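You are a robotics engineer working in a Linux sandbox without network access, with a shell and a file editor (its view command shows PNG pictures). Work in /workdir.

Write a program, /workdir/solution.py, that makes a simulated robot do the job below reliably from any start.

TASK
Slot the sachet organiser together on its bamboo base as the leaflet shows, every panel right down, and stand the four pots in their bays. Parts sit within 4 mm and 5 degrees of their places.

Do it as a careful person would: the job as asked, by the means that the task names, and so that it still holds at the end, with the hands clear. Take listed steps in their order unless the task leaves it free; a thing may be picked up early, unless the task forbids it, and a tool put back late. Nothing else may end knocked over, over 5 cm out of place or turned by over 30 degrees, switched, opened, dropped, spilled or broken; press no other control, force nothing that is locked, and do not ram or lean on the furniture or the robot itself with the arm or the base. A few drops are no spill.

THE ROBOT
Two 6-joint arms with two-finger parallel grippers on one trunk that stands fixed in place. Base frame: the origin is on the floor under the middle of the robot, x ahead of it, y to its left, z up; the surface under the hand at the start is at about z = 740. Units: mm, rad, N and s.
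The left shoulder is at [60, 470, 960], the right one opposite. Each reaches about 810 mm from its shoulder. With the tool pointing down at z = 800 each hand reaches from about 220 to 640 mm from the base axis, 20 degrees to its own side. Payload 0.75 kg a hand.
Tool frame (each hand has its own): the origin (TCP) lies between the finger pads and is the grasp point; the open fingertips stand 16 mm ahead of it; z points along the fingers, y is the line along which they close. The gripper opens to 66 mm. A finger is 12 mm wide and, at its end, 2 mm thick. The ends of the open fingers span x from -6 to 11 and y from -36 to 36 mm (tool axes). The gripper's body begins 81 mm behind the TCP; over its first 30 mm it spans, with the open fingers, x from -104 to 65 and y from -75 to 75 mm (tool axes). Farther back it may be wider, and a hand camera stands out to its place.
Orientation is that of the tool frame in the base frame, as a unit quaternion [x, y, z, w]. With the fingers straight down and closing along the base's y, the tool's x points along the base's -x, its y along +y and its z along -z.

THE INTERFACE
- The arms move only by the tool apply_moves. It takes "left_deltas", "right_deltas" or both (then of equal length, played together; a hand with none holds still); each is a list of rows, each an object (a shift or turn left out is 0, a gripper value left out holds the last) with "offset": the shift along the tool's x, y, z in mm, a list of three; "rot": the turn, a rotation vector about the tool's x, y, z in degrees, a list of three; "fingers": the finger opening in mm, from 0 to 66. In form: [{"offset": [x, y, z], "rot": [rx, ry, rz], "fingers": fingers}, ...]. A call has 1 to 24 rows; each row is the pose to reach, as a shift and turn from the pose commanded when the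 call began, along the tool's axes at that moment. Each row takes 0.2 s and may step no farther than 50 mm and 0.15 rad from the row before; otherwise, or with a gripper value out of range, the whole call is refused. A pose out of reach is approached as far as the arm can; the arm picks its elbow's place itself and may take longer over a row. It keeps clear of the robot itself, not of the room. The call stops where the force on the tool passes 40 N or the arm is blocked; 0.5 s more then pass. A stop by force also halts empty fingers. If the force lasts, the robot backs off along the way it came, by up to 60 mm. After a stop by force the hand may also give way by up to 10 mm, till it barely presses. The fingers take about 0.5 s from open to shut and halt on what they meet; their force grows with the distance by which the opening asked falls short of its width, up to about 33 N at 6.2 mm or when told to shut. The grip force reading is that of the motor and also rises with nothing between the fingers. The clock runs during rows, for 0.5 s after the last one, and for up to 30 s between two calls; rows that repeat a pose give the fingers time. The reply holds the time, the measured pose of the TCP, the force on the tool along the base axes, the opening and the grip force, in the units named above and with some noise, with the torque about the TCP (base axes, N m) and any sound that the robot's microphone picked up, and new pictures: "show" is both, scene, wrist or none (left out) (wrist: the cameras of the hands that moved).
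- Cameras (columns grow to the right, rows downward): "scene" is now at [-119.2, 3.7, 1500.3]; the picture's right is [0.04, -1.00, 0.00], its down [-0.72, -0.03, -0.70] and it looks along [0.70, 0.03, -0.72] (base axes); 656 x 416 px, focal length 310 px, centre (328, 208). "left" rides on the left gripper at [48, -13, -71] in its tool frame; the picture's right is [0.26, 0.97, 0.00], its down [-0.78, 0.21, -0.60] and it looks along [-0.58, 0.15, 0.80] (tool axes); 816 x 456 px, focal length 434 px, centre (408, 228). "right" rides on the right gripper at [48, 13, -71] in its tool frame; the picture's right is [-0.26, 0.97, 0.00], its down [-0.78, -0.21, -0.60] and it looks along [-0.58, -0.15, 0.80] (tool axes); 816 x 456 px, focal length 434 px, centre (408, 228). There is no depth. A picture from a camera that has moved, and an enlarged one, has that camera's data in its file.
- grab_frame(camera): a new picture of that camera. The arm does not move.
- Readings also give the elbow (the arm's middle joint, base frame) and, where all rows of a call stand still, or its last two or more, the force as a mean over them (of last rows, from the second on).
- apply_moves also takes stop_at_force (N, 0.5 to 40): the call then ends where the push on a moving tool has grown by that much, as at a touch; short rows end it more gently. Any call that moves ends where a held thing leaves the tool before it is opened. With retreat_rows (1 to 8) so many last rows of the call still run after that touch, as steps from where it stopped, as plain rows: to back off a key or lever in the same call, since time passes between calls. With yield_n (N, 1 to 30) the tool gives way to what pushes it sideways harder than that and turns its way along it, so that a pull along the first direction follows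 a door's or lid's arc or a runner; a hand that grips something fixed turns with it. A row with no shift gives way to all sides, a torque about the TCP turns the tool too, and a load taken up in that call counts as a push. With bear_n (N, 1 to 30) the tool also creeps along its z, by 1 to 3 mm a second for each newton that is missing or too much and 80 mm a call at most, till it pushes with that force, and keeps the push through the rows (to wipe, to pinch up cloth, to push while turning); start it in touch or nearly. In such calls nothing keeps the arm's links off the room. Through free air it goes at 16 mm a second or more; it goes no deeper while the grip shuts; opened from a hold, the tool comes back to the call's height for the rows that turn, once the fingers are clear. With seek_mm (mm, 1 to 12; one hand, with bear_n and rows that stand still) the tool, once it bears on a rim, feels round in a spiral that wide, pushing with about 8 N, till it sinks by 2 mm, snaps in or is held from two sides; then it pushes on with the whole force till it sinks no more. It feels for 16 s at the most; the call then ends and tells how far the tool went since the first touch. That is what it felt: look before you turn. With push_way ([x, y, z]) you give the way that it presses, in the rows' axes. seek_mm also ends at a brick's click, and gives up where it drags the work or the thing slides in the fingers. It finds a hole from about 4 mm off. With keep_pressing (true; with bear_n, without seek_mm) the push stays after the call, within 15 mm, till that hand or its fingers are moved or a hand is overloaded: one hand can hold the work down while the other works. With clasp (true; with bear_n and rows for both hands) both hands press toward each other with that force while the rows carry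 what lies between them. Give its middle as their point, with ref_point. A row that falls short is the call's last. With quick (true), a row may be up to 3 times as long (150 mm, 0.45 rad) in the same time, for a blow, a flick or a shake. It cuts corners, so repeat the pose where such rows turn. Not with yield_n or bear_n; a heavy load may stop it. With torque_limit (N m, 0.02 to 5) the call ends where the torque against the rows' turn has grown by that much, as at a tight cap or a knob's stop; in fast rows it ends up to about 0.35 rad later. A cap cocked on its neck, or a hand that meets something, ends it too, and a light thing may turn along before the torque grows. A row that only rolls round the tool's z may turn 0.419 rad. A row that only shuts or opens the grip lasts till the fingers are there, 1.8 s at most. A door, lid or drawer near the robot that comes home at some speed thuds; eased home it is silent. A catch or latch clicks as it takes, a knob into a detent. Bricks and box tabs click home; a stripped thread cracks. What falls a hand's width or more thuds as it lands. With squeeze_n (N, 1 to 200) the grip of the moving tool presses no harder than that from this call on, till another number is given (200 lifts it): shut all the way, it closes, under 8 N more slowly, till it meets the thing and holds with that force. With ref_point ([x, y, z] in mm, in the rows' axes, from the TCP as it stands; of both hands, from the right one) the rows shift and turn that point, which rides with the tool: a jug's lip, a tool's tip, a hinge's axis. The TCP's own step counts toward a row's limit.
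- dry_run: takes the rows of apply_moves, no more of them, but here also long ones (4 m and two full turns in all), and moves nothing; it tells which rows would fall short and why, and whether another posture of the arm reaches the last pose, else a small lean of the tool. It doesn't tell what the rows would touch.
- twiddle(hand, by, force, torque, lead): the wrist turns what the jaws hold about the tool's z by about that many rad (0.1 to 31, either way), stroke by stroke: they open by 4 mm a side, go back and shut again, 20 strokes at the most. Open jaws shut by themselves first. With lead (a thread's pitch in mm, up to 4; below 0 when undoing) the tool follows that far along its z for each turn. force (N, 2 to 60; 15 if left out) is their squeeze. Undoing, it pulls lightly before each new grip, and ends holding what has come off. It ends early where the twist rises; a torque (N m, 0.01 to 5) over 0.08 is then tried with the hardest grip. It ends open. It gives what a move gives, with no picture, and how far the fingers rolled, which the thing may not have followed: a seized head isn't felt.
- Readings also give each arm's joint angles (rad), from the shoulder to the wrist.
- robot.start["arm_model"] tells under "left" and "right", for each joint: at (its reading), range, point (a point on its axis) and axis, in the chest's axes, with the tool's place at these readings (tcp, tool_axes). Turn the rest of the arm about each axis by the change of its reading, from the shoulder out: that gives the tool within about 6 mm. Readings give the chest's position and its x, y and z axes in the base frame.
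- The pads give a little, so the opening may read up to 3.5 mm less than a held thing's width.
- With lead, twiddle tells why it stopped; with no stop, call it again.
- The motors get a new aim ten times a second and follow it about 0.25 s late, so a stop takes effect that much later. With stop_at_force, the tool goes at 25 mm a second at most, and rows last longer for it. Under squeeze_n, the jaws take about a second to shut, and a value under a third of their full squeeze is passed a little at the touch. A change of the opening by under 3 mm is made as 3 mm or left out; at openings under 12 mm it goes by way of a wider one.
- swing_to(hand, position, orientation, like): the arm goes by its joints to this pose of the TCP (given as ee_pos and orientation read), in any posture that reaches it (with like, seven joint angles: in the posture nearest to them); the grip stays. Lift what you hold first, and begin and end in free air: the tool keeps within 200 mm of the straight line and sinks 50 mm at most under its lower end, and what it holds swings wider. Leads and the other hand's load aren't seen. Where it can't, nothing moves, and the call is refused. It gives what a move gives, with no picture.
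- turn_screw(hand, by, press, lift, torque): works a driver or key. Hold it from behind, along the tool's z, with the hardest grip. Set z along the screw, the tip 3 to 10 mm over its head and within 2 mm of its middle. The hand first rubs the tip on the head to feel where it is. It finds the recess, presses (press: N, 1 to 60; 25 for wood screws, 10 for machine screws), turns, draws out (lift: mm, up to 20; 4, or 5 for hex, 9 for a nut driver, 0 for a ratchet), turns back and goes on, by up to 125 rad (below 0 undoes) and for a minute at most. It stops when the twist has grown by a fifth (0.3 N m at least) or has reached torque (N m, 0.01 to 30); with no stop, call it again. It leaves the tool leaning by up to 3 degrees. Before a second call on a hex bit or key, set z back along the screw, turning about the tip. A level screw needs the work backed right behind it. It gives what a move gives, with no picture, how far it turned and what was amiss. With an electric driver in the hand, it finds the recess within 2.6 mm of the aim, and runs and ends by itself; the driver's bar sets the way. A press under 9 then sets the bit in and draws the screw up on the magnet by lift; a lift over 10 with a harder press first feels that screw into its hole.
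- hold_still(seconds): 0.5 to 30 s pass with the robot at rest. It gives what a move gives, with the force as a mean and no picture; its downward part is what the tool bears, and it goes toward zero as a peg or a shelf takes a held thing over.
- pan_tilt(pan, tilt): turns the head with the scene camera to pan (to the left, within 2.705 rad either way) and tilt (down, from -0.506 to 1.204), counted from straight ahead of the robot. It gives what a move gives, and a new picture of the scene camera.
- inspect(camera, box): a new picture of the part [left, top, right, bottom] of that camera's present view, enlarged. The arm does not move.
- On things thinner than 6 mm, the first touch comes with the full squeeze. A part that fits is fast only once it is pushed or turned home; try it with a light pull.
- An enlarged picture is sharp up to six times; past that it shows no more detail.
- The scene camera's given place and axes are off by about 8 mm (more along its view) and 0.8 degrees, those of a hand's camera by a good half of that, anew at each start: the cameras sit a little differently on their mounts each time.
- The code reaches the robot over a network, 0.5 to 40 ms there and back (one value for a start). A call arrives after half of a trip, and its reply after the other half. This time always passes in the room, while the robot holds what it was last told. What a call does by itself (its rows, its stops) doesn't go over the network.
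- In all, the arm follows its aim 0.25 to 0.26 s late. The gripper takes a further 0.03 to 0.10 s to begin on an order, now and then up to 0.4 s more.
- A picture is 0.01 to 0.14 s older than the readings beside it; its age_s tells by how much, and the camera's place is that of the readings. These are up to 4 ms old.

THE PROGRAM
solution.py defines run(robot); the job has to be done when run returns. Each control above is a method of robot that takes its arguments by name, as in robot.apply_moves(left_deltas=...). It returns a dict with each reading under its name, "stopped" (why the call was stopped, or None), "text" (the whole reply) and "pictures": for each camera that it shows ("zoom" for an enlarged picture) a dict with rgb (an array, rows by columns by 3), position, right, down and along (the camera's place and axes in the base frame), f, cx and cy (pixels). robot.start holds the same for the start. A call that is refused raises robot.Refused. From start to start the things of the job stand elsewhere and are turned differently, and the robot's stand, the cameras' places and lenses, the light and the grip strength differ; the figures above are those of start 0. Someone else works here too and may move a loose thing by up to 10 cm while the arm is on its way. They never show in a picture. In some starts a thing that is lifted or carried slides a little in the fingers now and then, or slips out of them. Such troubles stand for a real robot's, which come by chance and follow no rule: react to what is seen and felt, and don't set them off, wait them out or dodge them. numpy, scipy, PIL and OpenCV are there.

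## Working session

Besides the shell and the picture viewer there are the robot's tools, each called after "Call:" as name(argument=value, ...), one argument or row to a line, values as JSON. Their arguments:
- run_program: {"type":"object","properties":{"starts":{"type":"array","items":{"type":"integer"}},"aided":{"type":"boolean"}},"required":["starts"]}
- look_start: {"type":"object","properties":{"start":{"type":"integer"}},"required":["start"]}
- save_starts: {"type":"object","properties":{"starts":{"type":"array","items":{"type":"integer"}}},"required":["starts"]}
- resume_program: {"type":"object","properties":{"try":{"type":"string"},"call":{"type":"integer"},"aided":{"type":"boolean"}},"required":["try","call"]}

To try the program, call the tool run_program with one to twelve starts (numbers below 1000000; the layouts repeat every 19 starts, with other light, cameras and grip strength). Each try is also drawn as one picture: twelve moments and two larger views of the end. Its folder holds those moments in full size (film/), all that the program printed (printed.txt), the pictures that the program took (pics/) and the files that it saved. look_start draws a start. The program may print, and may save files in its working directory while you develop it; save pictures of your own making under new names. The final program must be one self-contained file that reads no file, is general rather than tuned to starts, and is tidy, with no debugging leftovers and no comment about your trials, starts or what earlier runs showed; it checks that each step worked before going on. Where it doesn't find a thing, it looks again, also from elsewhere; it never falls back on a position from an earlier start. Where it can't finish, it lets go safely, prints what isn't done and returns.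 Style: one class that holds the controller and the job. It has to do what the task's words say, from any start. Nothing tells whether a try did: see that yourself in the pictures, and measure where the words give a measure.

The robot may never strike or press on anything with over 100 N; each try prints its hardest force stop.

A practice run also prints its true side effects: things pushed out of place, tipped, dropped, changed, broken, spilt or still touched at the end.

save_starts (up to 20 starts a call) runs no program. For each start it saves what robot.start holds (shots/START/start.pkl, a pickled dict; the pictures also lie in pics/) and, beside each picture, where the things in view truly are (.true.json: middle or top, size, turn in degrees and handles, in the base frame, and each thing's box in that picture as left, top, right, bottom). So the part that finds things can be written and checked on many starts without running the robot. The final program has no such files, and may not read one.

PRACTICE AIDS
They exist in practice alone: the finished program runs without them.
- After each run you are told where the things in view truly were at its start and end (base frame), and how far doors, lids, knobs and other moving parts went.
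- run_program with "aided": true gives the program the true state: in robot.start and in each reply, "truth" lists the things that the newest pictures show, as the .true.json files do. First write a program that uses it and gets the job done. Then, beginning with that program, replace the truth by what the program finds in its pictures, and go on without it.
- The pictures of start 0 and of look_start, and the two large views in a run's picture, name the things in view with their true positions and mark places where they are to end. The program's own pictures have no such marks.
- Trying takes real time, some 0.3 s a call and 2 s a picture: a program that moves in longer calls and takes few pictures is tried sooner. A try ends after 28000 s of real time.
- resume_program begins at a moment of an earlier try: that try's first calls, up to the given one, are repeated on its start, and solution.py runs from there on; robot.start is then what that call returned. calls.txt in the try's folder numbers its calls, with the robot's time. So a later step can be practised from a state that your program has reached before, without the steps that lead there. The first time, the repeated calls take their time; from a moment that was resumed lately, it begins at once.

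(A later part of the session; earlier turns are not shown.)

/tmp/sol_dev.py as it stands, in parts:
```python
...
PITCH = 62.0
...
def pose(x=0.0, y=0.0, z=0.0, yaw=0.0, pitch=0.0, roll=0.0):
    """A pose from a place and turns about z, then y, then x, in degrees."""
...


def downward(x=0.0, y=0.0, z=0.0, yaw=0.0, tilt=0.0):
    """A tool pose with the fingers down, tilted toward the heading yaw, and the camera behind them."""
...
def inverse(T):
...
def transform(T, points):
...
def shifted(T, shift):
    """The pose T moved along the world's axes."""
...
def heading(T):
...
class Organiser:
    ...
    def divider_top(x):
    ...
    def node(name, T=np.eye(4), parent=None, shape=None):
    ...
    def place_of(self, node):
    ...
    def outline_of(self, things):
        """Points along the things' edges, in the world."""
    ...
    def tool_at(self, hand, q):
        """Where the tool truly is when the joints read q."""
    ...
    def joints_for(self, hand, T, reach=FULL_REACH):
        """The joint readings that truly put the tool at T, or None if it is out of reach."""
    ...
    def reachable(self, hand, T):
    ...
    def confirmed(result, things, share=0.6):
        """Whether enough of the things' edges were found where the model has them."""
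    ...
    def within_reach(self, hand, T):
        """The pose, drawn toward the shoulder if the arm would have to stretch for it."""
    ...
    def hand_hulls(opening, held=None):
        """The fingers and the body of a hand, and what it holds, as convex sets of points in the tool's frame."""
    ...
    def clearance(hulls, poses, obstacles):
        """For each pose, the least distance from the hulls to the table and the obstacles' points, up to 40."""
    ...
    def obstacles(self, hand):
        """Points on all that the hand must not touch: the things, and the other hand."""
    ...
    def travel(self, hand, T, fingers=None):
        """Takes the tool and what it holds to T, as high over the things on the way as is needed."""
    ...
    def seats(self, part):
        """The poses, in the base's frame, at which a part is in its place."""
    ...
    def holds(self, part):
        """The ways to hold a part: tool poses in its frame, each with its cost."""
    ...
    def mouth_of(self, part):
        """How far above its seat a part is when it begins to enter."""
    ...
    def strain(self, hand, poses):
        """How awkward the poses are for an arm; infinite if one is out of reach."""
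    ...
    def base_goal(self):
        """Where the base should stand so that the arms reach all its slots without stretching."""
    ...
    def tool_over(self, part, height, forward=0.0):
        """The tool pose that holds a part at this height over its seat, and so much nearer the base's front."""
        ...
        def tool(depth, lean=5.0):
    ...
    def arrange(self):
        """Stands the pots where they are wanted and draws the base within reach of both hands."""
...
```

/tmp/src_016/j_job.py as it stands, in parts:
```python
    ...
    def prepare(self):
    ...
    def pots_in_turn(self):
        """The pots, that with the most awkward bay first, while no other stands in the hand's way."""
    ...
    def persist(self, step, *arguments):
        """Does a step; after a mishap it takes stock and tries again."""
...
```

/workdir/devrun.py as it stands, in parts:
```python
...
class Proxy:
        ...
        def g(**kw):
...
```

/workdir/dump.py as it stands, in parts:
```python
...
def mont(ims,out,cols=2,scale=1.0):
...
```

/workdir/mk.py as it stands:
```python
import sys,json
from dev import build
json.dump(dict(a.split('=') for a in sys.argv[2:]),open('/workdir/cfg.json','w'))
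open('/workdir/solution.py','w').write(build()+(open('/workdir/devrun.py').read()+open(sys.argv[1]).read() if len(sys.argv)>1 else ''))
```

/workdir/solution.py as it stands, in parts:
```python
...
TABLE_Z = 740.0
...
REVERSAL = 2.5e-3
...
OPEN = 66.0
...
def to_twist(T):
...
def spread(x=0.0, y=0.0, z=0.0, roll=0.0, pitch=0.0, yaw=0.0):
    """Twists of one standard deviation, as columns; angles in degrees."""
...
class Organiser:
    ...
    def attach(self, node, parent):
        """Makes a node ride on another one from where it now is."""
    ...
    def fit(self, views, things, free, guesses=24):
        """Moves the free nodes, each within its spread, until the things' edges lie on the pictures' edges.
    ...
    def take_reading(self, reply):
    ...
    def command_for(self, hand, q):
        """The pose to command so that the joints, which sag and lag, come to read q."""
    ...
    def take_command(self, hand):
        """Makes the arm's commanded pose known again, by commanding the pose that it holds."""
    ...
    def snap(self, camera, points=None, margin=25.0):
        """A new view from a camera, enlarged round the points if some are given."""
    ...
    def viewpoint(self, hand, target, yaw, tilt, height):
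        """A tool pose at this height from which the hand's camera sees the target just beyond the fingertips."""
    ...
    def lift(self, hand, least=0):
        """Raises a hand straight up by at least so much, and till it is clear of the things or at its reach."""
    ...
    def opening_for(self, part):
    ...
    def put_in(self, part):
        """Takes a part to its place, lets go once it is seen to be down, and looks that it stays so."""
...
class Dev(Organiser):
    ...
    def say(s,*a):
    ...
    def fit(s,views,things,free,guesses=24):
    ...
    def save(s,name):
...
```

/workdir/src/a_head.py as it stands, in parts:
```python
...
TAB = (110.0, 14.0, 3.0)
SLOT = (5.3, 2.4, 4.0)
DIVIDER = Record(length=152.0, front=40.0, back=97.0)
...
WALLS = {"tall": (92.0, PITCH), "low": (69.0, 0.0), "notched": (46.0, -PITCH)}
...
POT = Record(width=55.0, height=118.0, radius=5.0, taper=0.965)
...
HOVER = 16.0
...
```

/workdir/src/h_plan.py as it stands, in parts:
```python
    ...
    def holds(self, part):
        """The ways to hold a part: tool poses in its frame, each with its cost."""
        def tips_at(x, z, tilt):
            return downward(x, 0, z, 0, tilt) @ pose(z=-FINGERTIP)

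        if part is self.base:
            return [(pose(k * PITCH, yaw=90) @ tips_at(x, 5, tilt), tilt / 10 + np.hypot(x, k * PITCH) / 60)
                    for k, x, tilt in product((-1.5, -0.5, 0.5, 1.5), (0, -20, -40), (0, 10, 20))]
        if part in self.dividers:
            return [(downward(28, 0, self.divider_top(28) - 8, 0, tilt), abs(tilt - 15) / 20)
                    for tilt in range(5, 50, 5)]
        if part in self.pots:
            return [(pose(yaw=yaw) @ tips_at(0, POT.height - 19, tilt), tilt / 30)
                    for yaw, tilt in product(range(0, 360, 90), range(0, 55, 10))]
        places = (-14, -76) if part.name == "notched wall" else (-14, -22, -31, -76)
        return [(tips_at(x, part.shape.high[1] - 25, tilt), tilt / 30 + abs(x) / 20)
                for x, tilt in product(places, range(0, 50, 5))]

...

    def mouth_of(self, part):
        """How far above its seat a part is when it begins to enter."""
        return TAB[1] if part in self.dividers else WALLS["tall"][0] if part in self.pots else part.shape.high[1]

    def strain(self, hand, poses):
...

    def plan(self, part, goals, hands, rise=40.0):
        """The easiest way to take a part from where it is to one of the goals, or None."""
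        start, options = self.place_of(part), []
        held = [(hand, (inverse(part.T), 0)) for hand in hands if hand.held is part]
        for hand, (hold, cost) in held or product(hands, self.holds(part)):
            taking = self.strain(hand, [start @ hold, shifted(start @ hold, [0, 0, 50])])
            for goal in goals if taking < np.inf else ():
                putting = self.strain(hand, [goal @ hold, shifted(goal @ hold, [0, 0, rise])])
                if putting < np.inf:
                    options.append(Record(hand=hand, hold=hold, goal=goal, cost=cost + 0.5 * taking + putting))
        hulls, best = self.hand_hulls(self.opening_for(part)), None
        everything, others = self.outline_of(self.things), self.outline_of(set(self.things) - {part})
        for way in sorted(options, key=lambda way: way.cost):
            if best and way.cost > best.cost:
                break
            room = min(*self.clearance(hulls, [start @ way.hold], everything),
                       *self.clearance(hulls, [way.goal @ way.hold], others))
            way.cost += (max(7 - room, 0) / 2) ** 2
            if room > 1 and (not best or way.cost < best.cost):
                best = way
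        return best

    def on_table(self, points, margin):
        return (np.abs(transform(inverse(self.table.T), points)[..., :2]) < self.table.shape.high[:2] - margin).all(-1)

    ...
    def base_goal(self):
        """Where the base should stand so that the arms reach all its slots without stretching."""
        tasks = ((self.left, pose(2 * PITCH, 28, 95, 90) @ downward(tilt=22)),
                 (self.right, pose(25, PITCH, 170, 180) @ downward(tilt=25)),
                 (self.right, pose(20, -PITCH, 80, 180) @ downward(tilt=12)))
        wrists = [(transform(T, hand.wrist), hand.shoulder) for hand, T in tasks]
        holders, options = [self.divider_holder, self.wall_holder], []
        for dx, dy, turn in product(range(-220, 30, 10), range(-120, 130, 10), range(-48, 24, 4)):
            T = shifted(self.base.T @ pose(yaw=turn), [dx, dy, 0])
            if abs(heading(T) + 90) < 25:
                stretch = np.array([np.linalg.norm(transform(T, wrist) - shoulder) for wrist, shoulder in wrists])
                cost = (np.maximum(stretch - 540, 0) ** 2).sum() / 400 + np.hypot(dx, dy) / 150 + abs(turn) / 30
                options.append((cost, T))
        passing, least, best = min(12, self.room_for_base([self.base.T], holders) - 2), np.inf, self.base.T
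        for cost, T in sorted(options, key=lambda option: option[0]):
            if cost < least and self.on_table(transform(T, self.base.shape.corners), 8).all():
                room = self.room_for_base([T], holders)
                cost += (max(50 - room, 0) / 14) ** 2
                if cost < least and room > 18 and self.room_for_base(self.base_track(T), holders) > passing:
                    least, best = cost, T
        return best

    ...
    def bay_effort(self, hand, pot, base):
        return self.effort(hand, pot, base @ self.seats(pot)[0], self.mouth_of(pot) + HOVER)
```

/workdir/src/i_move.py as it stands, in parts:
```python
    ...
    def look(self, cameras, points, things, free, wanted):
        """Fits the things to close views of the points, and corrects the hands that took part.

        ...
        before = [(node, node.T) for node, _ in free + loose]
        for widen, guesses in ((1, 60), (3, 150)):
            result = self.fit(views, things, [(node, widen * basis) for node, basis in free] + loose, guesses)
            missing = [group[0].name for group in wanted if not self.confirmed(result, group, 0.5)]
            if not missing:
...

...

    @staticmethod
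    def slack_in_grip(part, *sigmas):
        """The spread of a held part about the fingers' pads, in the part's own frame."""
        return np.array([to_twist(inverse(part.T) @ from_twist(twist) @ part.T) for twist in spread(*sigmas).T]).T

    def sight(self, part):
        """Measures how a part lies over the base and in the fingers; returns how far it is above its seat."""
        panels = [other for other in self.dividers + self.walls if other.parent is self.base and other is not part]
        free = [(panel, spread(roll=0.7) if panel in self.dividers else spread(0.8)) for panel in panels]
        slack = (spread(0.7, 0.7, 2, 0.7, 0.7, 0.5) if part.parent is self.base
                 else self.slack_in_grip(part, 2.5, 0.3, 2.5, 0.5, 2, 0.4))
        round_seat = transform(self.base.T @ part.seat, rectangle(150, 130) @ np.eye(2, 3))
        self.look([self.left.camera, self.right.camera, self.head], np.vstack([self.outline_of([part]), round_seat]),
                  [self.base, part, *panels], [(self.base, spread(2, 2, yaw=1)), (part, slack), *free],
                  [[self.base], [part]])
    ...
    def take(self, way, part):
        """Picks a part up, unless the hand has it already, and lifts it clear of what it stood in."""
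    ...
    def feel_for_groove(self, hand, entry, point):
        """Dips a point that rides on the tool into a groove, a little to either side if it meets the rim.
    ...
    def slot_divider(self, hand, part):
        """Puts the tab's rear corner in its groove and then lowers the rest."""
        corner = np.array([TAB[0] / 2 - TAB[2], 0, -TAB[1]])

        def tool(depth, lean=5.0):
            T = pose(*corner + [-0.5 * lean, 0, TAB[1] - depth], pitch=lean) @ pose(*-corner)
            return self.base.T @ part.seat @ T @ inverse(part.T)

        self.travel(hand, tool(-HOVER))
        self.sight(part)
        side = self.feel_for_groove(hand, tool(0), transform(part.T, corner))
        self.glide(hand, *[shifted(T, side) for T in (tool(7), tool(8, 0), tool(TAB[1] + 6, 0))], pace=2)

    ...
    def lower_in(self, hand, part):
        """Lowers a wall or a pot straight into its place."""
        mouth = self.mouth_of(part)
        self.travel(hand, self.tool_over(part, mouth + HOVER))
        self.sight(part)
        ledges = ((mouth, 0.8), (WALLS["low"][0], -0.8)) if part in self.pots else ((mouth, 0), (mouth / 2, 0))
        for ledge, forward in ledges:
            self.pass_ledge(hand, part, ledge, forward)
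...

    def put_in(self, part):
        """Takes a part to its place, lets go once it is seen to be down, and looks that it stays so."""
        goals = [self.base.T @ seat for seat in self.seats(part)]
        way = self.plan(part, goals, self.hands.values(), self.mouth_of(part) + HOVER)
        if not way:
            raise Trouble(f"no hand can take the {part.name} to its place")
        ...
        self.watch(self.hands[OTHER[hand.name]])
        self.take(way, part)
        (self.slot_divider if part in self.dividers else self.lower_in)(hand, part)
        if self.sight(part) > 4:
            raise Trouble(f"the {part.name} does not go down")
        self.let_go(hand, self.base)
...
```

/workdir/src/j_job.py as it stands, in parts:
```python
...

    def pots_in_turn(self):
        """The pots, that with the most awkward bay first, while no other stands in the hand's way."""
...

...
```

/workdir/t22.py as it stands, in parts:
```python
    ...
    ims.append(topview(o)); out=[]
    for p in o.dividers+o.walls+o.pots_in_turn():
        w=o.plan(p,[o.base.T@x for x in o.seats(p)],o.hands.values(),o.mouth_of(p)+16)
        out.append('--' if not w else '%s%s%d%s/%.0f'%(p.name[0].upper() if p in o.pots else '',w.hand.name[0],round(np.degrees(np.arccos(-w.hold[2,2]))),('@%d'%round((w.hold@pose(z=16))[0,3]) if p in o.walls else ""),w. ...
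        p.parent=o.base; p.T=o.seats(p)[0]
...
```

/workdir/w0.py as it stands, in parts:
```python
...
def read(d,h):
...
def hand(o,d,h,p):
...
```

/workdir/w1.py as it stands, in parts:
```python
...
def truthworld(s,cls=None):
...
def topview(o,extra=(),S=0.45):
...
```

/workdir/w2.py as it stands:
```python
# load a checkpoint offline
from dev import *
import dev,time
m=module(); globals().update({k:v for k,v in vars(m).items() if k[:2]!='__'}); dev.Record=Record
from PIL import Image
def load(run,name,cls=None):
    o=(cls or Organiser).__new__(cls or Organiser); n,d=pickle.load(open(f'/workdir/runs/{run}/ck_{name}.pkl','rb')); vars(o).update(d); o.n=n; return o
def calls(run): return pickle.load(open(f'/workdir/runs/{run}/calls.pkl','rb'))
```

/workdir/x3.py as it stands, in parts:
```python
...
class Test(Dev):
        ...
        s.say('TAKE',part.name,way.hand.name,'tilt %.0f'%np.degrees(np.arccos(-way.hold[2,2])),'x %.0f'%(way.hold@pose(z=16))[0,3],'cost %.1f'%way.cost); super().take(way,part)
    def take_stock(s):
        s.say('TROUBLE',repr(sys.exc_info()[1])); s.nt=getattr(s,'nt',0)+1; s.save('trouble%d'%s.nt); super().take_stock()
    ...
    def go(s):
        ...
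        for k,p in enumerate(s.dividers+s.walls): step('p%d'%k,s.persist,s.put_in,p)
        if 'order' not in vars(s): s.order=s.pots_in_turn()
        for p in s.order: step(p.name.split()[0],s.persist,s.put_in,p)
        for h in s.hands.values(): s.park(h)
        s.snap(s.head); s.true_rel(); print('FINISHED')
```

View /workdir/pics/m1.png

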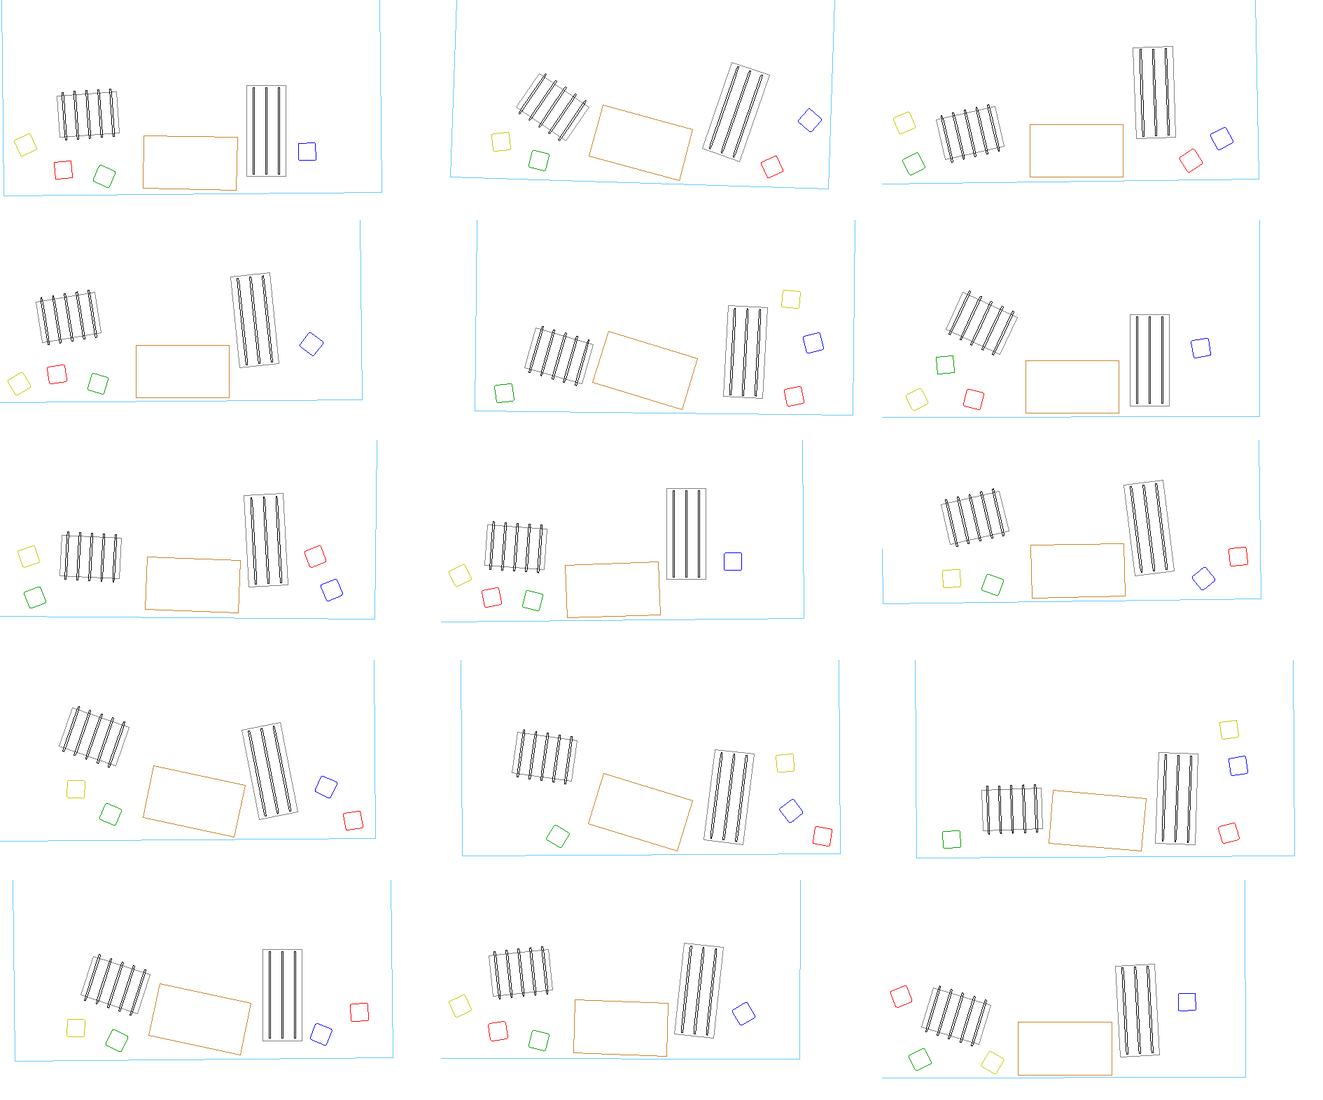

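```bash
cd /workdir; cat > t29.py <<'E'
from w2 import *
from w1 import topview
ims=[]
for run,ck in (('017_start11','end'),('017_start15','end'),('017_start13','trouble1'),('017_start14','end')):
    o=load(run,ck); ims.append(topview(o,S=0.6))
mont(ims,'pics/m2.png',2,1.0)
o=load('017_start15','end'); g=o.pots[1]; h=o.left
hulls=o.hand_hulls(66); ev=o.outline_of(o.things); ot=o.outline_of(set(o.things)-{g})
for hold,c in o.holds(g):
    t=o.strain(h,[g.T@hold,shifted(g.T@hold,[0,0,50])])
    if t<np.inf:
        for seat in o.seats(g):
            G=o.base.T@seat; p=o.strain(h,[G@hold,shifted(G@hold,[0,0,108])])
            if p<np.inf: print(round(heading(hold)),round(c*30),round(heading(seat)),'%.1f %.1f'%(t,p),o.clearance(hulls,[g.T@hold],ev),o.clearance(hulls,[G@hold],ot))
E
python3 t29.py
```

```text
180 20 90 1.2 2.7 [6.8] [0.03]
180 30 90 1.5 0.5 [6.66] [-0.01]
180 40 90 1.7 0.5 [6.58] [-2.43]
180 50 90 2.0 1.8 [6.53] [-6.08]
0 20 -90 1.1 2.7 [6.77] [0.03]
0 30 -90 1.3 0.5 [6.69] [-0.01]
0 40 -90 1.6 0.5 [5.5] [-2.43]
0 50 -90 1.8 1.8 [-8.05] [-6.08]
90 20 180 0.0 2.7 [6.77] [0.03]
90 30 180 0.0 0.5 [6.69] [-0.01]
```

```bash
cd /workdir; grep -n "look\|TROUBLE\|TAKE" runs/017_start14/log.txt | tail -42 | cut -c1-210; ls runs/017_start14/ov | tail -8
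```

```text
95:[307 482s] look-WIDE base [0. 0. 0. 0. 0. 0.] tall w [0. 0. 0. 0. 0. 0.] l 0.0/0.0 r 0.0/0.0 | 0.48/401 0.67/311 min 0.48
96:[307 482s] TROUBLE Trouble('the base is not seen where it should be')
98:[313 504s] look base [-0.   0.   0.   0.   0.  -0.2] | 0.72/480 0.67/99 min 0.64
99:[314 504s] look divide [ 1.4 -0.5  0.   0.   0.   2.2] | 0.83/183 min 0.83
100:[315 504s] look wall h [ 0.1  1.1  0.   0.   0.  -0.1] | 0.65/172 0.98/96 min 0.65
101:[316 504s] look yellow [-0.1 -0.   0.   0.   0.   0.6] | 0.97/124 min 0.97
102:[317 504s] look green  [ 0.1  0.1  0.   0.   0.  -2.8] | 0.79/142 min 0.79
103:[318 504s] look blue p [-0.1 -0.   0.   0.   0.  -1.9] | 0.73/112 min 0.73
104:[319 504s] look red po [-0.3 -0.1  0.   0.   0.  -2.5] | 0.98/113 min 0.98
105:[320 508s] TAKE tall wall right tilt 35 x -14 cost 3.8
106:[325 517s] look base [ 0.   0.1  0.   0.   0.  -1.4] tall w [-0.6  0.1  0.3  0.9  0.4 -2.8] l 1.7/2.0 r 1.6/5.3 | 0.58/353 0.84/539 min 0.51
109:[332 524s] look base [ 0.1 -0.1  0.   0.   0.   0.5] tall w [ 0.2  0.2 -0.2  1.7  1.   0.9] l 0.6/1.1 r 0.6/1.2 | 0.54/381 0.76/538 min 0.35
112:[337 529s] look-WIDE base [0. 0. 0. 0. 0. 0.] tall w [0. 0. 0. 0. 0. 0.] l 0.0/0.0 r 0.0/0.0 | 0.46/435 0.75/416 min 0.46
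113:[337 529s] TROUBLE Trouble('the base is not seen where it should be')
115:[343 550s] look base [-0.1 -0.   0.   0.   0.   1.6] | 0.73/478 0.74/100 min 0.60
116:[344 550s] look divide [ 0.   0.   0.   0.   0.  -0.1] | 0.76/183 min 0.76
117:[345 550s] look wall h [0.  0.4 0.  0.  0.  0. ] | 0.69/173 0.98/96 min 0.69
118:[346 550s] look yellow [ 0.  -0.   0.   0.   0.   0.2] | 0.97/124 min 0.97
119:[347 550s] look green  [-0.  -0.   0.   0.   0.  -0.4] | 0.79/142 min 0.79
120:[348 550s] look blue p [ 0.  -0.   0.   0.   0.  -0.3] | 0.72/112 min 0.72
121:[349 550s] look red po [ 0.   0.   0.   0.   0.  -0.1] | 0.98/113 min 0.98
122:[350 554s] TAKE tall wall right tilt 35 x -14 cost 3.9
123:[355 563s] look base [ 0.   0.1  0.   0.   0.  -1.4] tall w [-0.2 -0.2  0.  -1.3  0.2 -0.9] l 1.8/2.0 r 1.4/5.0 | 0.55/348 0.81/531 min 0.44
126:[362 569s] look base [ 0.  -0.1  0.   0.   0.   0.2] tall w [-0.   0.  -0.1  0.6  0.7 -0.1] l 0.3/0.7 r 0.3/1.0 | 0.52/380 0.73/540 min 0.34
129:[368 576s] look-WIDE base [0. 0. 0. 0. 0. 0.] tall w [0. 0. 0. 0. 0. 0.] l 0.0/0.0 r 0.0/0.0 | 0.48/427 0.72/425 min 0.48
130:[368 576s] TROUBLE Trouble('the base is not seen where it should be')
132:[374 596s] look base [ 0.  -0.   0.   0.   0.   1.1] | 0.72/478 0.70/99 min 0.59
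133:[375 596s] look divide [-0. -0.  0.  0.  0. -0.] | 0.75/183 min 0.75
134:[376 596s] look wall h [ 0.  -0.5  0.   0.   0.  -0. ] | 0.61/176 0.99/96 min 0.61
135:[377 596s] look yellow [ 0.   0.   0.   0.   0.  -0.1] | 0.97/124 min 0.97
136:[378 596s] look green  [-0.   0.   0.   0.   0.   0.2] | 0.78/142 min 0.78
137:[379 596s] look blue p [-0.   0.   0.   0.   0.  -0.2] | 0.71/112 min 0.71
138:[380 596s] look red po [-0.  -0.   0.   0.   0.  -0.2] | 0.99/113 min 0.99
139:[381 601s] TAKE tall wall right tilt 36 x -14 cost 3.9
140:[386 610s] look base [-0.   0.2  0.   0.   0.  -1.6] tall w [-0.3  0.2  0.5 -0.8  0.1 -0.8] l 1.7/2.6 r 1.1/4.7 | 0.56/349 0.80/528 min 0.50
143:[394 617s] look base [ 0.  -0.1  0.   0.   0.   0.4] tall w [ 0.1 -0.1 -0.3  0.3  1.   0. ] l 0.2/0.7 r 0.4/1.3 | 0.56/388 0.72/536 min 0.40
146:[399 623s] look base [-0.1 -0.1  0.   0.   0.  -0.4] tall w [-0.6 -0.3 -0.1 -1.8 -0.6  2.7] l 1.0/2.3 r 0.9/1.9 | 0.53/428 0.73/425 min 0.53
148:[403 626s] look-WIDE base [0. 0. 0. 0. 0. 0.] tall w [0. 0. 0. 0. 0. 0.] l 0.0/0.0 r 0.0/0.0 | 0.47/403 0.69/312 min 0.47
167:    self.look([self.left.camera, self.right.camera, self.head], np.vstack([self.outline_of([part]), round_seat]),
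173:  File "solution.py", line 1435, in look
174:    try: return super().look(cameras,points,things,free,wanted)
176:  File "solution.py", line 1119, in look
0399_111_look_right.jpg
0399_111_look_scene.jpg
0403_112_look_left.jpg
0403_112_look_right.jpg
0403_112_look_scene.jpg
0403_113_look_left.jpg
0403_113_look_right.jpg
0403_113_look_scene.jpg
```

```bash
cd /workdir; cat > t29.py <<'E'
from w2 import *
o=load('017_start13','trouble1'); h=o.left; p=h.held
print(h.tool.T[:3,3], o.place_of(p)[:3,3], o.right.tool.T[:3,3])
T=o.tool_over(p,o.mouth_of(p)+16); print(T[:3,3])
start,goal=o.tool_at(h,h.aim),o.reachable(h,T)
hulls,obs=o.hand_hulls(h.gap,h.held),o.obstacles(h); print(o.clearance(hulls,[start,T],obs))
for rise in (None,0,30,60,90,130,170):
    corners=[h.aim,goal]
    if rise is not None:
        level=min(start[2,3],T[2,3])+rise+30
        above=[shifted(e,[0,0,max(level-e[2,3],0)]) for e in (start,T)]
        vias=[o.joints_for(h,o.within_reach(h,e)) for e in above]; corners[1:1]=[q for q in vias if q is not None]
    poses=[o.tool_at(h,q) for a,b in zip(corners,corners[1:]) for q in np.linspace(a,b,3+int(np.abs(b-a).max()/0.04))]
    r=o.clearance(hulls,poses,obs); k=np.argmin(r); print(rise,len(corners),r.min(),poses[k][:3,3],k,len(poses))
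    for t in o.things:
        if t is not p and o.clearance(hulls,[poses[k]],o.outline_of([t]))[0]<6: print('   ',t.name)
E
python3 t29.py
```

```text
[371.01 521.09 893.7 ] [371.69 520.98 779.26] [ 184.8  -151.47  943.39]
[397.52  31.16 980.44]
[39.13  7.  ]
None 2 -14.740938850782896 [435.97  85.77 975.75] 32 37
    blue pot
0 4 -10.976325191346916 [438.42 114.76 979.54] 33 44
    blue pot
30 4 -8.598995367579107 [402.46  54.44 981.84] 38 45
    blue pot
60 4 -4.061369602390982 [402.14  56.72 986.38] 39 46
    blue pot
90 4 2.5882338250006107 [393.61  35.74 989.02] 45 47
    blue pot
130 4 2.8071796379612692 [392.92  36.52 993.26] 51 53
    blue pot
170 4 3.520035134538915 [393.03  36.34 993.97] 57 59
    blue pot
```

```bash
cd /workdir; cp -r src /tmp/src_017; python3 - <<'E'
import re
def sub(f,a,b):
    s=open(f).read(); assert s.count(a)==1,(f,a,s.count(a)); open(f,'w').write(s.replace(a,b))
H='src/h_plan.py'; I='src/i_move.py'; J='src/j_job.py'
sub(H,'''            return [(downward(28, 0, self.divider_top(28) - 8, 0, tilt), abs(tilt - 15) / 20)
                    for tilt in range(5, 50, 5)]''','''            return [(downward(x, 0, self.divider_top(x) - 8, 0, tilt), abs(tilt - 15) / 20 + 1.5 * (x < 0))
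                    for x, tilt in product((28, -28), range(5, 55, 5))]''')
sub(H,'''    def mouth_of(self, part):
        """How far above its seat a part is when it begins to enter."""
        return TAB[1] if part in self.dividers else WALLS["tall"][0] if part in self.pots else part.shape.high[1]
''','''    @staticmethod
    def dipped(depth, lean=5.0):
        """A divider's pose, from its seat, when it leans back with its tab's rear corner this deep in the groove."""
        return pose(*TAB_CORNER + [-0.5 * lean, 0, TAB[1] - depth], pitch=lean) @ pose(*-TAB_CORNER)

    def entry(self, part):
        """A part's pose, from its seat, when it hovers ready to go in."""
        if part in self.dividers:
            return self.dipped(-HOVER)
        if part in self.walls:
            return pose(z=part.shape.high[1] + HOVER)
        crowded = any(pot.parent is self.base for pot in self.pots)
        return pose(z=POT.height + 10 if crowded else WALLS["tall"][0] + HOVER)
''')
sub(H,'def plan(self, part, goals, hands, rise=40.0):','def plan(self, part, goals, hands, entry=pose(z=40)):')
sub(H,'[goal @ hold, shifted(goal @ hold, [0, 0, rise])]','[goal @ hold, goal @ entry @ hold]')
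sub(H,'''    def on_table(self''','''    def way_in(self, part):
        return self.plan(part, [self.base.T @ seat for seat in self.seats(part)], self.hands.values(), self.entry(part))

    def on_table(self''')
sub(H,'self.mouth_of(pot) + HOVER)','POT.height)')
sub('src/a_head.py','SLOT = (5.3','TAB_CORNER = np.array([TAB[0] / 2 - TAB[2], 0, -TAB[1]])\nSLOT = (5.3')
sub(I,'''        for widen, guesses in ((1, 60), (3, 150)):''','''        for widen, guesses, share in ((1, 60, 0.5), (3, 150, 0.38)):''')
sub(I,'self.confirmed(result, group, 0.5)]','self.confirmed(result, group, share)]')
sub(I,'''        corner = np.array([TAB[0] / 2 - TAB[2], 0, -TAB[1]])

        def tool(depth, lean=5.0):
            T = pose(*corner + [-0.5 * lean, 0, TAB[1] - depth], pitch=lean) @ pose(*-corner)
            return self.base.T @ part.seat @ T @ inverse(part.T)

        self.travel(hand, tool(-HOVER))
        self.sight(part)
        side = self.feel_for_groove(hand, tool(0), transform(part.T, corner))
''','''        def tool(*dip):
            return self.base.T @ part.seat @ self.dipped(*dip) @ inverse(part.T)

        side = self.feel_for_groove(hand, tool(0), transform(part.T, TAB_CORNER))
''')
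sub(I,'''        mouth = self.mouth_of(part)
        self.travel(hand, self.tool_over(part, mouth + HOVER))
        self.sight(part)
        ledges = ((mouth, 0.8), (WALLS["low"][0], -0.8)) if part in self.pots else ((mouth, 0), (mouth / 2, 0))
''','''        ledges = (((WALLS["tall"][0], 0.8), (WALLS["low"][0], -0.8)) if part in self.pots
                  else ((part.shape.high[1], 0), (part.shape.high[1] / 2, 0)))
''')
sub(I,'''        goals = [self.base.T @ seat for seat in self.seats(part)]
        way = self.plan(part, goals, self.hands.values(), self.mouth_of(part) + HOVER)
''','''        way = self.way_in(part)
''')
sub(I,'''        self.take(way, part)
        (self.slot''','''        self.take(way, part)
        self.travel(hand, way.goal @ self.entry(part) @ inverse(part.T))
        self.sight(part)
        (self.slot''')
s=open(J).read(); a=s.index('    def pots_in_turn'); b=s.index('    def take_stock')
s=s[:a]+'''    def difficulty(self, pot):
        """What it would cost to put a pot in last, between the others."""
        things = self.things
        self.things = things + [self.node(other.name, self.seats(other)[0], self.base, other.shape)
                                for other in self.pots if other is not pot]
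        way, self.things = self.way_in(pot), things
        return way.cost if way else np.inf

'''+s[b:]
open(J,'w').write(s)
sub('x3.py','s.order=s.pots_in_turn()','s.order=sorted(s.pots,key=s.difficulty,reverse=True)')
sub('t22.py','o.pots_in_turn()','sorted(o.pots,key=o.difficulty,reverse=True)')
sub('t22.py',"o.plan(p,[o.base.T@x for x in o.seats(p)],o.hands.values(),o.mouth_of(p)+16)","o.way_in(p)")
sub('t22.py',"if p in o.walls else","if p not in o.pots else")
E
grep -n mouth_of src/*; python3 t22.py | grep -v base
cat > t29.py <<'E'
from w2 import *
for run,ck in (('017_start11','p3'),('017_start15','p7')):
    o=load(run,ck)
    for p in [p for p in o.dividers+o.walls if p.parent is not o.base]+sorted(o.pots,key=o.difficulty,reverse=True):
        w=o.way_in(p); print(p.name,w and (w.hand.name,round(w.cost,1),w.hold[:3,3]),end='; '); p.parent=o.base; p.T=o.seats(p)[0]
    print()
E
python3 t29.py
```

```text
    l15@32/0 l15@32/0 l15@32/0 l15@32/0 l30@36/2 r35@-14/5 r20@-14/3 r20@-14/4 Br30/5 Rl20/3 Yl0/0 Gl0/0
    l15@32/0 l15@32/0 l15@32/0 l25@35/1 l25@-21/3 r35@-14/4 r20@-14/3 r20@-14/2 Br30/5 Gl20/3 Rr20/3 Yl0/2
    l15@32/0 l15@32/0 l15@32/0 l20@33/1 l20@-23/4 r35@-14/6 r20@-14/4 r20@-14/2 Br40/6 Rr30/4 Gl0/1 Yl0/0
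    l15@32/0 l15@32/0 l15@32/0 l15@32/0 l30@36/2 r35@-76/7 r20@-76/6 r20@-76/5 Br40/7 Rl20/3 Yl0/0 Gl0/0
    l15@32/0 l15@32/0 l15@32/0 l25@35/1 l20@-23/3 r30@-14/3 r20@-14/2 r20@-14/2 Yr50/9 Gl10/3 Br20/4 Rr10/2
    l15@32/0 l15@32/0 l15@32/0 l15@32/0 l25@35/2 r35@-14/4 r20@-14/3 r20@-14/2 Br30/5 Rl20/3 Yl0/0 Gl0/0
    l15@32/0 l15@32/0 l15@32/0 l25@35/1 l25@-21/4 r30@-76/7 r20@-76/5 r20@-76/5 Br40/6 Rr30/4 Gl10/1 Yl0/0
    l15@32/0 l15@32/0 l15@32/0 l15@32/0 l20@33/1 r40@-76/14 r20@-76/9 r25@-14/9 Br50/11 Rl10/2 Yl0/0 Gl0/0
    l20@33/1 l15@32/1 l20@33/1 l35@37/3 l30@-20/6 r35@-76/9 r20@-76/6 r20@-76/5 Br50/7 Rr30/6 Gl20/2 Yl0/1
    l15@32/0 l15@32/0 l15@32/0 l25@35/1 l35@37/3 r35@-14/5 r20@-76/5 r20@-76/5 Br40/5 Rr30/4 Gl10/2 Yl0/1
    l15@32/0 l15@32/0 l15@32/0 l20@33/1 l35@37/2 r30@-14/3 r20@-14/2 r20@-14/2 Yr50/9 Br30/4 Rr10/2 Gl10/2
    l15@32/0 l15@32/0 l15@32/1 l15@-24/3 l30@-20/9 r25@-14/2 r10@-22/2 r20@-14/2 Yr40/7 Gl10/2 Br20/2 Rr0/1
    l15@32/0 l15@32/0 l15@32/0 l30@36/1 l25@-21/4 r35@-14/5 r20@-14/4 r20@-76/5 Br40/5 Gl20/3 Rr20/3 Yl10/2
    l15@32/0 l15@32/0 l15@32/0 l15@32/0 l30@36/2 r35@-76/8 r20@-76/6 r20@-76/5 Br40/8 Rl20/3 Yl0/0 Gl0/0
    l15@32/0 l15@32/0 l15@32/0 l15@32/0 l15@32/1 r35@-14/5 r20@-14/4 r20@-76/5 Br40/5 Rl10/2 Yl0/0 Gl0/0
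    l15@32/0 l15@32/0 l25@35/1 l40@38/3 l30@-20/7 r35@-76/7 r20@-76/5 r20@-14/2 Br40/6 Rr30/5 Gl20/3 Yl10/2
    l15@32/0 l15@32/0 l15@32/0 l15@32/0 l25@35/1 r35@-14/4 r20@-14/3 r20@-14/2 Br30/5 Rl10/3 Yl0/0 Gl0/0
    l15@32/0 l15@32/0 l15@32/0 l20@33/1 l25@-21/4 r30@-76/7 r20@-76/5 r20@-14/4 Br40/6 Rr30/4 Gl10/1 Yl0/0
    l15@32/0 l15@32/0 l15@32/0 l15@32/1 l30@36/3 r35@-14/4 r20@-14/3 r20@-14/2 Br30/5 Rr10/3 Gl0/0 Yl0/0
divider ('left', np.float64(10.2), array([-28.,   0.,  50.])); tall wall ('right', np.float64(2.3), array([-20.76,   0.  ,  81.5 ])); low wall ('right', np.float64(1.7), array([-24.78,   0.  ,  59.76])); notched wall ('right', np.float64(1.8), array([-19.47,   0.  ,  36.04])); yellow pot ('right', np.float64(7.0), array([-10.28,   0.  , 111.26])); green pot ('left', np.float64(1.8), array([  0.  ,   2.78, 114.76])); blue pot ('right', np.float64(2.4), array([ -5.47,   0.  , 114.04])); red pot ('right', np.float64(1.0), array([ -0.,  -0., 115.])); 
yellow pot ('left', np.float64(1.1), array([  0.  ,   8.  , 112.86])); green pot None; blue pot ('right', np.float64(6.2), array([ -0.  , -10.28, 111.26])); red pot ('right', np.float64(3.8), array([ -5.47,   0.  , 114.04])); 
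```

```bash
cd /workdir; cat > t29.py <<'E'
from w2 import *
from w1 import truthworld
o=truthworld(15); G=o.base_goal(); print('offline goal',G[:2,3],heading(G),'from',o.base.T[:2,3],heading(o.base.T))
o=load('017_start15','prepared'); G=o.base_goal(); print('run goal',G[:2,3],heading(G),'table',o.table.T[:2,3],heading(o.table.T))
o=load('017_start15','p7'); print(o.base.T[:2,3],heading(o.base.T))
for p in o.pots[:2]:
  for h in o.hands.values():
    out=[]
    for hold,c in o.holds(p):
        T=o.base.T@o.seats(p)[0]; 
        out.append('%d/%d:%.0f'%(heading(hold),c*30,max(np.linalg.norm(transform(shifted(T@hold,[0,0,z]),h.wrist)-h.shoulder) for z in (0,128))) + ('' if o.strain(h,[T@hold,shifted(T@hold,[0,0,128])])<np.inf else 'X'))
    print(p.name,h.name,*out)
E
python3 t29.py
```

```text
offline goal [435.  60.] -93.99999999999999 from [555.  50.] -89.99999999999999
run goal [475.34  57.58] -114.42938358984256 table [679.18  45.13] -0.43689857885249384
[473.09  55.62] -113.9151569237814
yellow pot left 180/0:640X 180/10:632X 180/20:625X 180/30:618X 180/40:611X 180/50:605X -90/0:640X -90/10:605X -90/20:568 -90/30:531 -90/40:496 -90/50:462 0/0:640X 0/10:646X 0/20:653X 0/30:658X 0/40:663X 0/50:667X 89/0:639X 89/10:672X 89/20:703X 89/30:730X 89/40:753X 89/50:773X
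yellow pot right 180/0:802X 180/10:835X 180/20:867X 180/30:895X 180/40:919X 180/50:940X -90/0:802X -90/10:792X -90/20:783X -90/30:774X -90/40:765X -90/50:757X 0/0:802X 0/10:766X 0/20:730X 0/30:694X 0/40:660X 0/50:629X 89/0:802X 89/10:811X 89/20:819X 89/30:827X 89/40:834X 89/50:840X
green pot left 180/0:654X 180/10:643X 180/20:633X 180/30:622X 180/40:612X 180/50:603X -90/0:654X -90/10:620X -90/20:584 -90/30:549 -90/40:514 -90/50:482 0/0:654X 0/10:664X 0/20:674X 0/30:682X 0/40:690X 0/50:696X 89/0:654X 89/10:686X 89/20:716X 89/30:743X 89/40:766X 89/50:785X
green pot right 180/0:745X 180/10:778X 180/20:809X 180/30:836X 180/40:860X 180/50:880X -90/0:745X -90/10:735X -90/20:725X -90/30:715X -90/40:705X -90/50:697X 0/0:745X 0/10:710X 0/20:674X 0/30:639X 0/40:604X 0/50:573 89/0:745X 89/10:755X 89/20:764X 89/30:772X 89/40:780X 89/50:786X
```

```bash
cd /workdir; python3 - <<'E'
def sub(f,a,b):
    s=open(f).read(); assert s.count(a)==1,(f,a,s.count(a)); open(f,'w').write(s.replace(a,b))
sub('src/h_plan.py','''(self.right, pose(20, -PITCH, 80, 180) @ downward(tilt=12)))''','''(self.right, pose(20, -PITCH, 80, 180) @ downward(tilt=12)),
                 (self.left, pose(-PITCH / 2, PITCH / 2, 200) @ downward(tilt=50)))''')
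E
cat > t30.py <<'E'
from w2 import *
import glob
# plan check on the real surveyed states
class Dry(Organiser):
    def park(s,h): pass
    def take(s,way,part): part.T=way.goal
    travel=glide=lift=let_go=locate=lambda s,*a,**k:None
    def draw_base(s,goal): s.base.T=goal
rng=np.random.default_rng(int(sys.argv[1]) if len(sys.argv)>1 else 0)
for f in sorted(glob.glob('runs/01[67]_*/ck_prepared.pkl'),key=lambda f:int(f.split('start')[1].split('/')[0])):
    o=load(f.split('/')[1],'prepared',Dry); out=[]
    try: o.arrange()
    except Trouble as e: print('   TROUBLE',e)
    o.base.T=o.base.T@pose(*rng.normal(0,2,2),0,rng.normal(0,.6))
    for p in o.dividers+o.walls+[None]:
        for p in [p] if p else sorted(o.pots,key=o.difficulty,reverse=True):
            w=o.way_in(p); out.append('------' if not w else '%s%s%d/%.0f'%(p.name[0].upper() if p in o.pots else '',w.hand.name[0],round(np.degrees(np.arccos(-w.hold[2,2]))),w.cost))
            p.parent=o.base; p.T=o.seats(p)[0]
    print(f.split('start')[1][:2],o.base.T[:2,3].round(),round(heading(o.base.T)),*out[3:])
E
python3 t30.py
```

```text
0/ [337.  96.] -91 l15/0 l30/2 r35/4 r20/3 r20/5 Br30/5 Rr20/4 Yl0/0 Gl0/0
1/ [420.  50.] -110 l30/2 l30/4 r35/4 r20/4 r20/2 Br30/5 Gl20/5 Yl10/4 Rr20/3
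4/ [373.  42.] -108 l25/1 l20/3 r30/3 r20/2 r20/2 Yr50/8 Br20/3 Gl10/3 Rr10/1
5/ [326.  97.] -90 l15/0 l25/2 r35/5 r20/4 r20/2 Br30/5 Rl20/3 Yl0/0 Gl0/0
6/ [385.  97.] -93 l20/1 l20/3 r35/6 r20/5 r20/3 Br40/6 Rr30/3 Gl0/1 Yl0/0
7/ [383. 163.] -92 l15/0 l20/1 r35/10 r20/9 r25/10 Br50/10 Rl20/3 Yl0/0 Gl0/0
8/ [430.  78.] -89 l35/2 l30/6 r35/9 r20/6 r20/5 Br50/7 Rr30/5 Gl20/2 Yl0/1
9/ [379.  90.] -93 l25/1 l40/3 r35/5 r20/4 r20/5 Br40/6 Rr30/4 Gl10/1 Yl0/0
10 [358.  54.] -104 l20/1 l35/3 r30/3 r20/2 r20/2 Yr50/9 Br30/4 Rr10/2 Gl10/2
11 [336.  14.] -95 l15/3 l30/9 r25/2 r10/2 r20/2 Yr40/7 Br30/2 Gl10/2 Rr0/1
12 [410.  78.] -105 l30/2 l30/3 r35/4 r20/4 r20/5 Br40/5 Gl20/4 Rr20/3 Yl10/3
13 [378. 127.] -92 l15/0 l30/2 r35/8 r20/7 r20/5 Br40/8 Rl20/3 Yl0/0 Gl0/0
14 [321. 126.] -89 l15/0 l20/1 r35/6 r20/5 r20/5 Br40/6 Rl10/2 Yl0/0 Gl0/0
15 [433.  55.] -94 l30/3 l35/8 r30/7 r20/5 r20/2 Br50/6 Rr30/4 Gl20/4 Yl10/2
16 [327.  98.] -91 l15/0 l25/2 r35/4 r20/3 r20/2 Br30/5 Rl20/3 Yl0/0 Gl0/0
17 [388.  87.] -92 l20/1 l20/4 r35/7 r20/5 r20/5 Br40/6 Rr30/3 Gl0/1 Yl0/0
```

```bash
cd /workdir; mv src/j_job.py src/z_job.py; cat > src/j_fallen.py <<'E'

    # ------------------------------------------------------------------ finding what has fallen

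    def views_round(self, spot, height):
        """Views of a spot on the table from both hands, each from two sides, and from the head."""
        views = []
        for hand in self.hands.values():
            bearing = np.degrees(np.arctan2(*(spot - hand.shoulder)[1::-1]))
            for swing, tilt in ((30, 0), (-30, 12)):
                self.travel(hand, self.viewpoint(hand, spot, bearing + swing, tilt, TABLE_Z + height), OPEN)
                view = self.snap(hand.camera)
                self.fit([view], [self.table, *self.things], [(hand.tool, spread(1, 1, 1, 0.25, 0.25, 0.25))])
                view.camera = self.node(hand.name, self.place_of(hand.camera))
                views.append(view)
            self.park(hand)
        return views + [self.snap(self.head, spot + np.array([[0, 0, 0], [0, 0, 100]]), 230)]
E
cat > x4.py <<'E'
# drop data: lets parts fall at random moments and saves the views
exec(open('/workdir/x3.py').read())
import re
Base=Test
class Dropped(Exception): pass
class Test(Base):
    rows=None
    def drive(s,hand,path,fingers=None):
        if s.rows is not None and hand.held is s.target:
            if s.rows<len(path):
                k=s.rows; s.rows=None; part=hand.held
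                try:
                    s.say('DROP',part.name,'row',k,'of',len(path))
                    commands=list(path[:k+3]); s.dropat=k; s.droprows(hand,commands,k,s.opening_for(part))
                except Trouble as e: s.say(e)
                raise Dropped()
            s.rows-=len(path)
        super().drive(hand,path,fingers)
    def droprows(s,hand,path,k,opening):
        if k>20: Base.drive(s,hand,path[:k-10]); path=path[k-10:]; k=10
        rows=[]
        for j,q in enumerate(path):
            hand.lag=np.clip(hand.lag+(q-hand.aim)/REVERSAL,-1,1); hand.aim=q; T=s.command_for(hand,q); t=to_twist(inverse(hand.command)@T)
            rows.append({'offset':t[:3].tolist(),'rot':np.degrees(t[3:]).tolist()})
            if j>=k: rows[-1]['fingers']=float(opening)
        s.take_reading(s.robot.apply_moves(**{hand.name+'_deltas':rows})); hand.command=T
        if s.reading['stopped']: s.take_command(hand)
    def sight(s,part):
        if s.rows is not None and part is s.target:
            s.rows=0; h=[h for h in s.hands.values() if h.held][0]; s.drive(h,[h.aim]*3)
        return super().sight(part)
    def drop(s,part):
        s.target,s.rows=part,int(s.rng.integers(7,30)); s.home=s.place_of(part)
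        try: s.put_in(part)
        except Dropped: pass
        except Trouble as e: s.say('TROUBLE',e); s.rows=None; return
        hand=[h for h in s.hands.values() if h.held][0]; hand.held=None; s.attach(part,None); s.things.remove(part)
        s.lift(hand,60)
        for h in s.hands.values(): s.park(h)
        s.views=s.views_round(np.r_[s.outline_of([part]).mean(0)[:2],TABLE_Z],260); s.fallen=part; s.truth=s.robot.truth
        s.nd=getattr(s,'nd',0)+1; s.save('drop%d'%s.nd); s.views=None
        for t in s.truth:
            if part.name.split()[0] in t['name'] and (part not in s.dividers or t.get('tilt')) and 'holder' not in t['name']: s.say('FELL',part.name,'from',part.T[:3,3],t['centre'],t['yaw'],t.get('tilt'))
    def go(s):
        n=int(re.search(r'start(\d+)',os.getcwd())[1]); s.rng=np.random.default_rng(n); mode=n%3
        s.prepare(); s.persist(s.arrange)
        k=s.rng.integers(0,5) if mode==0 else 5
        for p in s.dividers[:k]: s.persist(s.put_in,p)
        if mode==0:
            s.drop(s.dividers[k])
            if k<4: s.drop(s.dividers[4])
        k=3 if mode==2 else s.rng.integers(0,3) if mode==1 else 0
        for p in s.walls[:k]: s.persist(s.put_in,p)
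        for p in s.walls[k:k+2]: s.drop(p)
        for p in sorted(s.pots,key=s.difficulty,reverse=True)[:4 if mode==2 else 2]: s.drop(p)
        print('FINISHED')
E
python3 mk.py x4.py; python3 -c "import ast;ast.parse(open('solution.py').read())"
```

```text
(no output)
```

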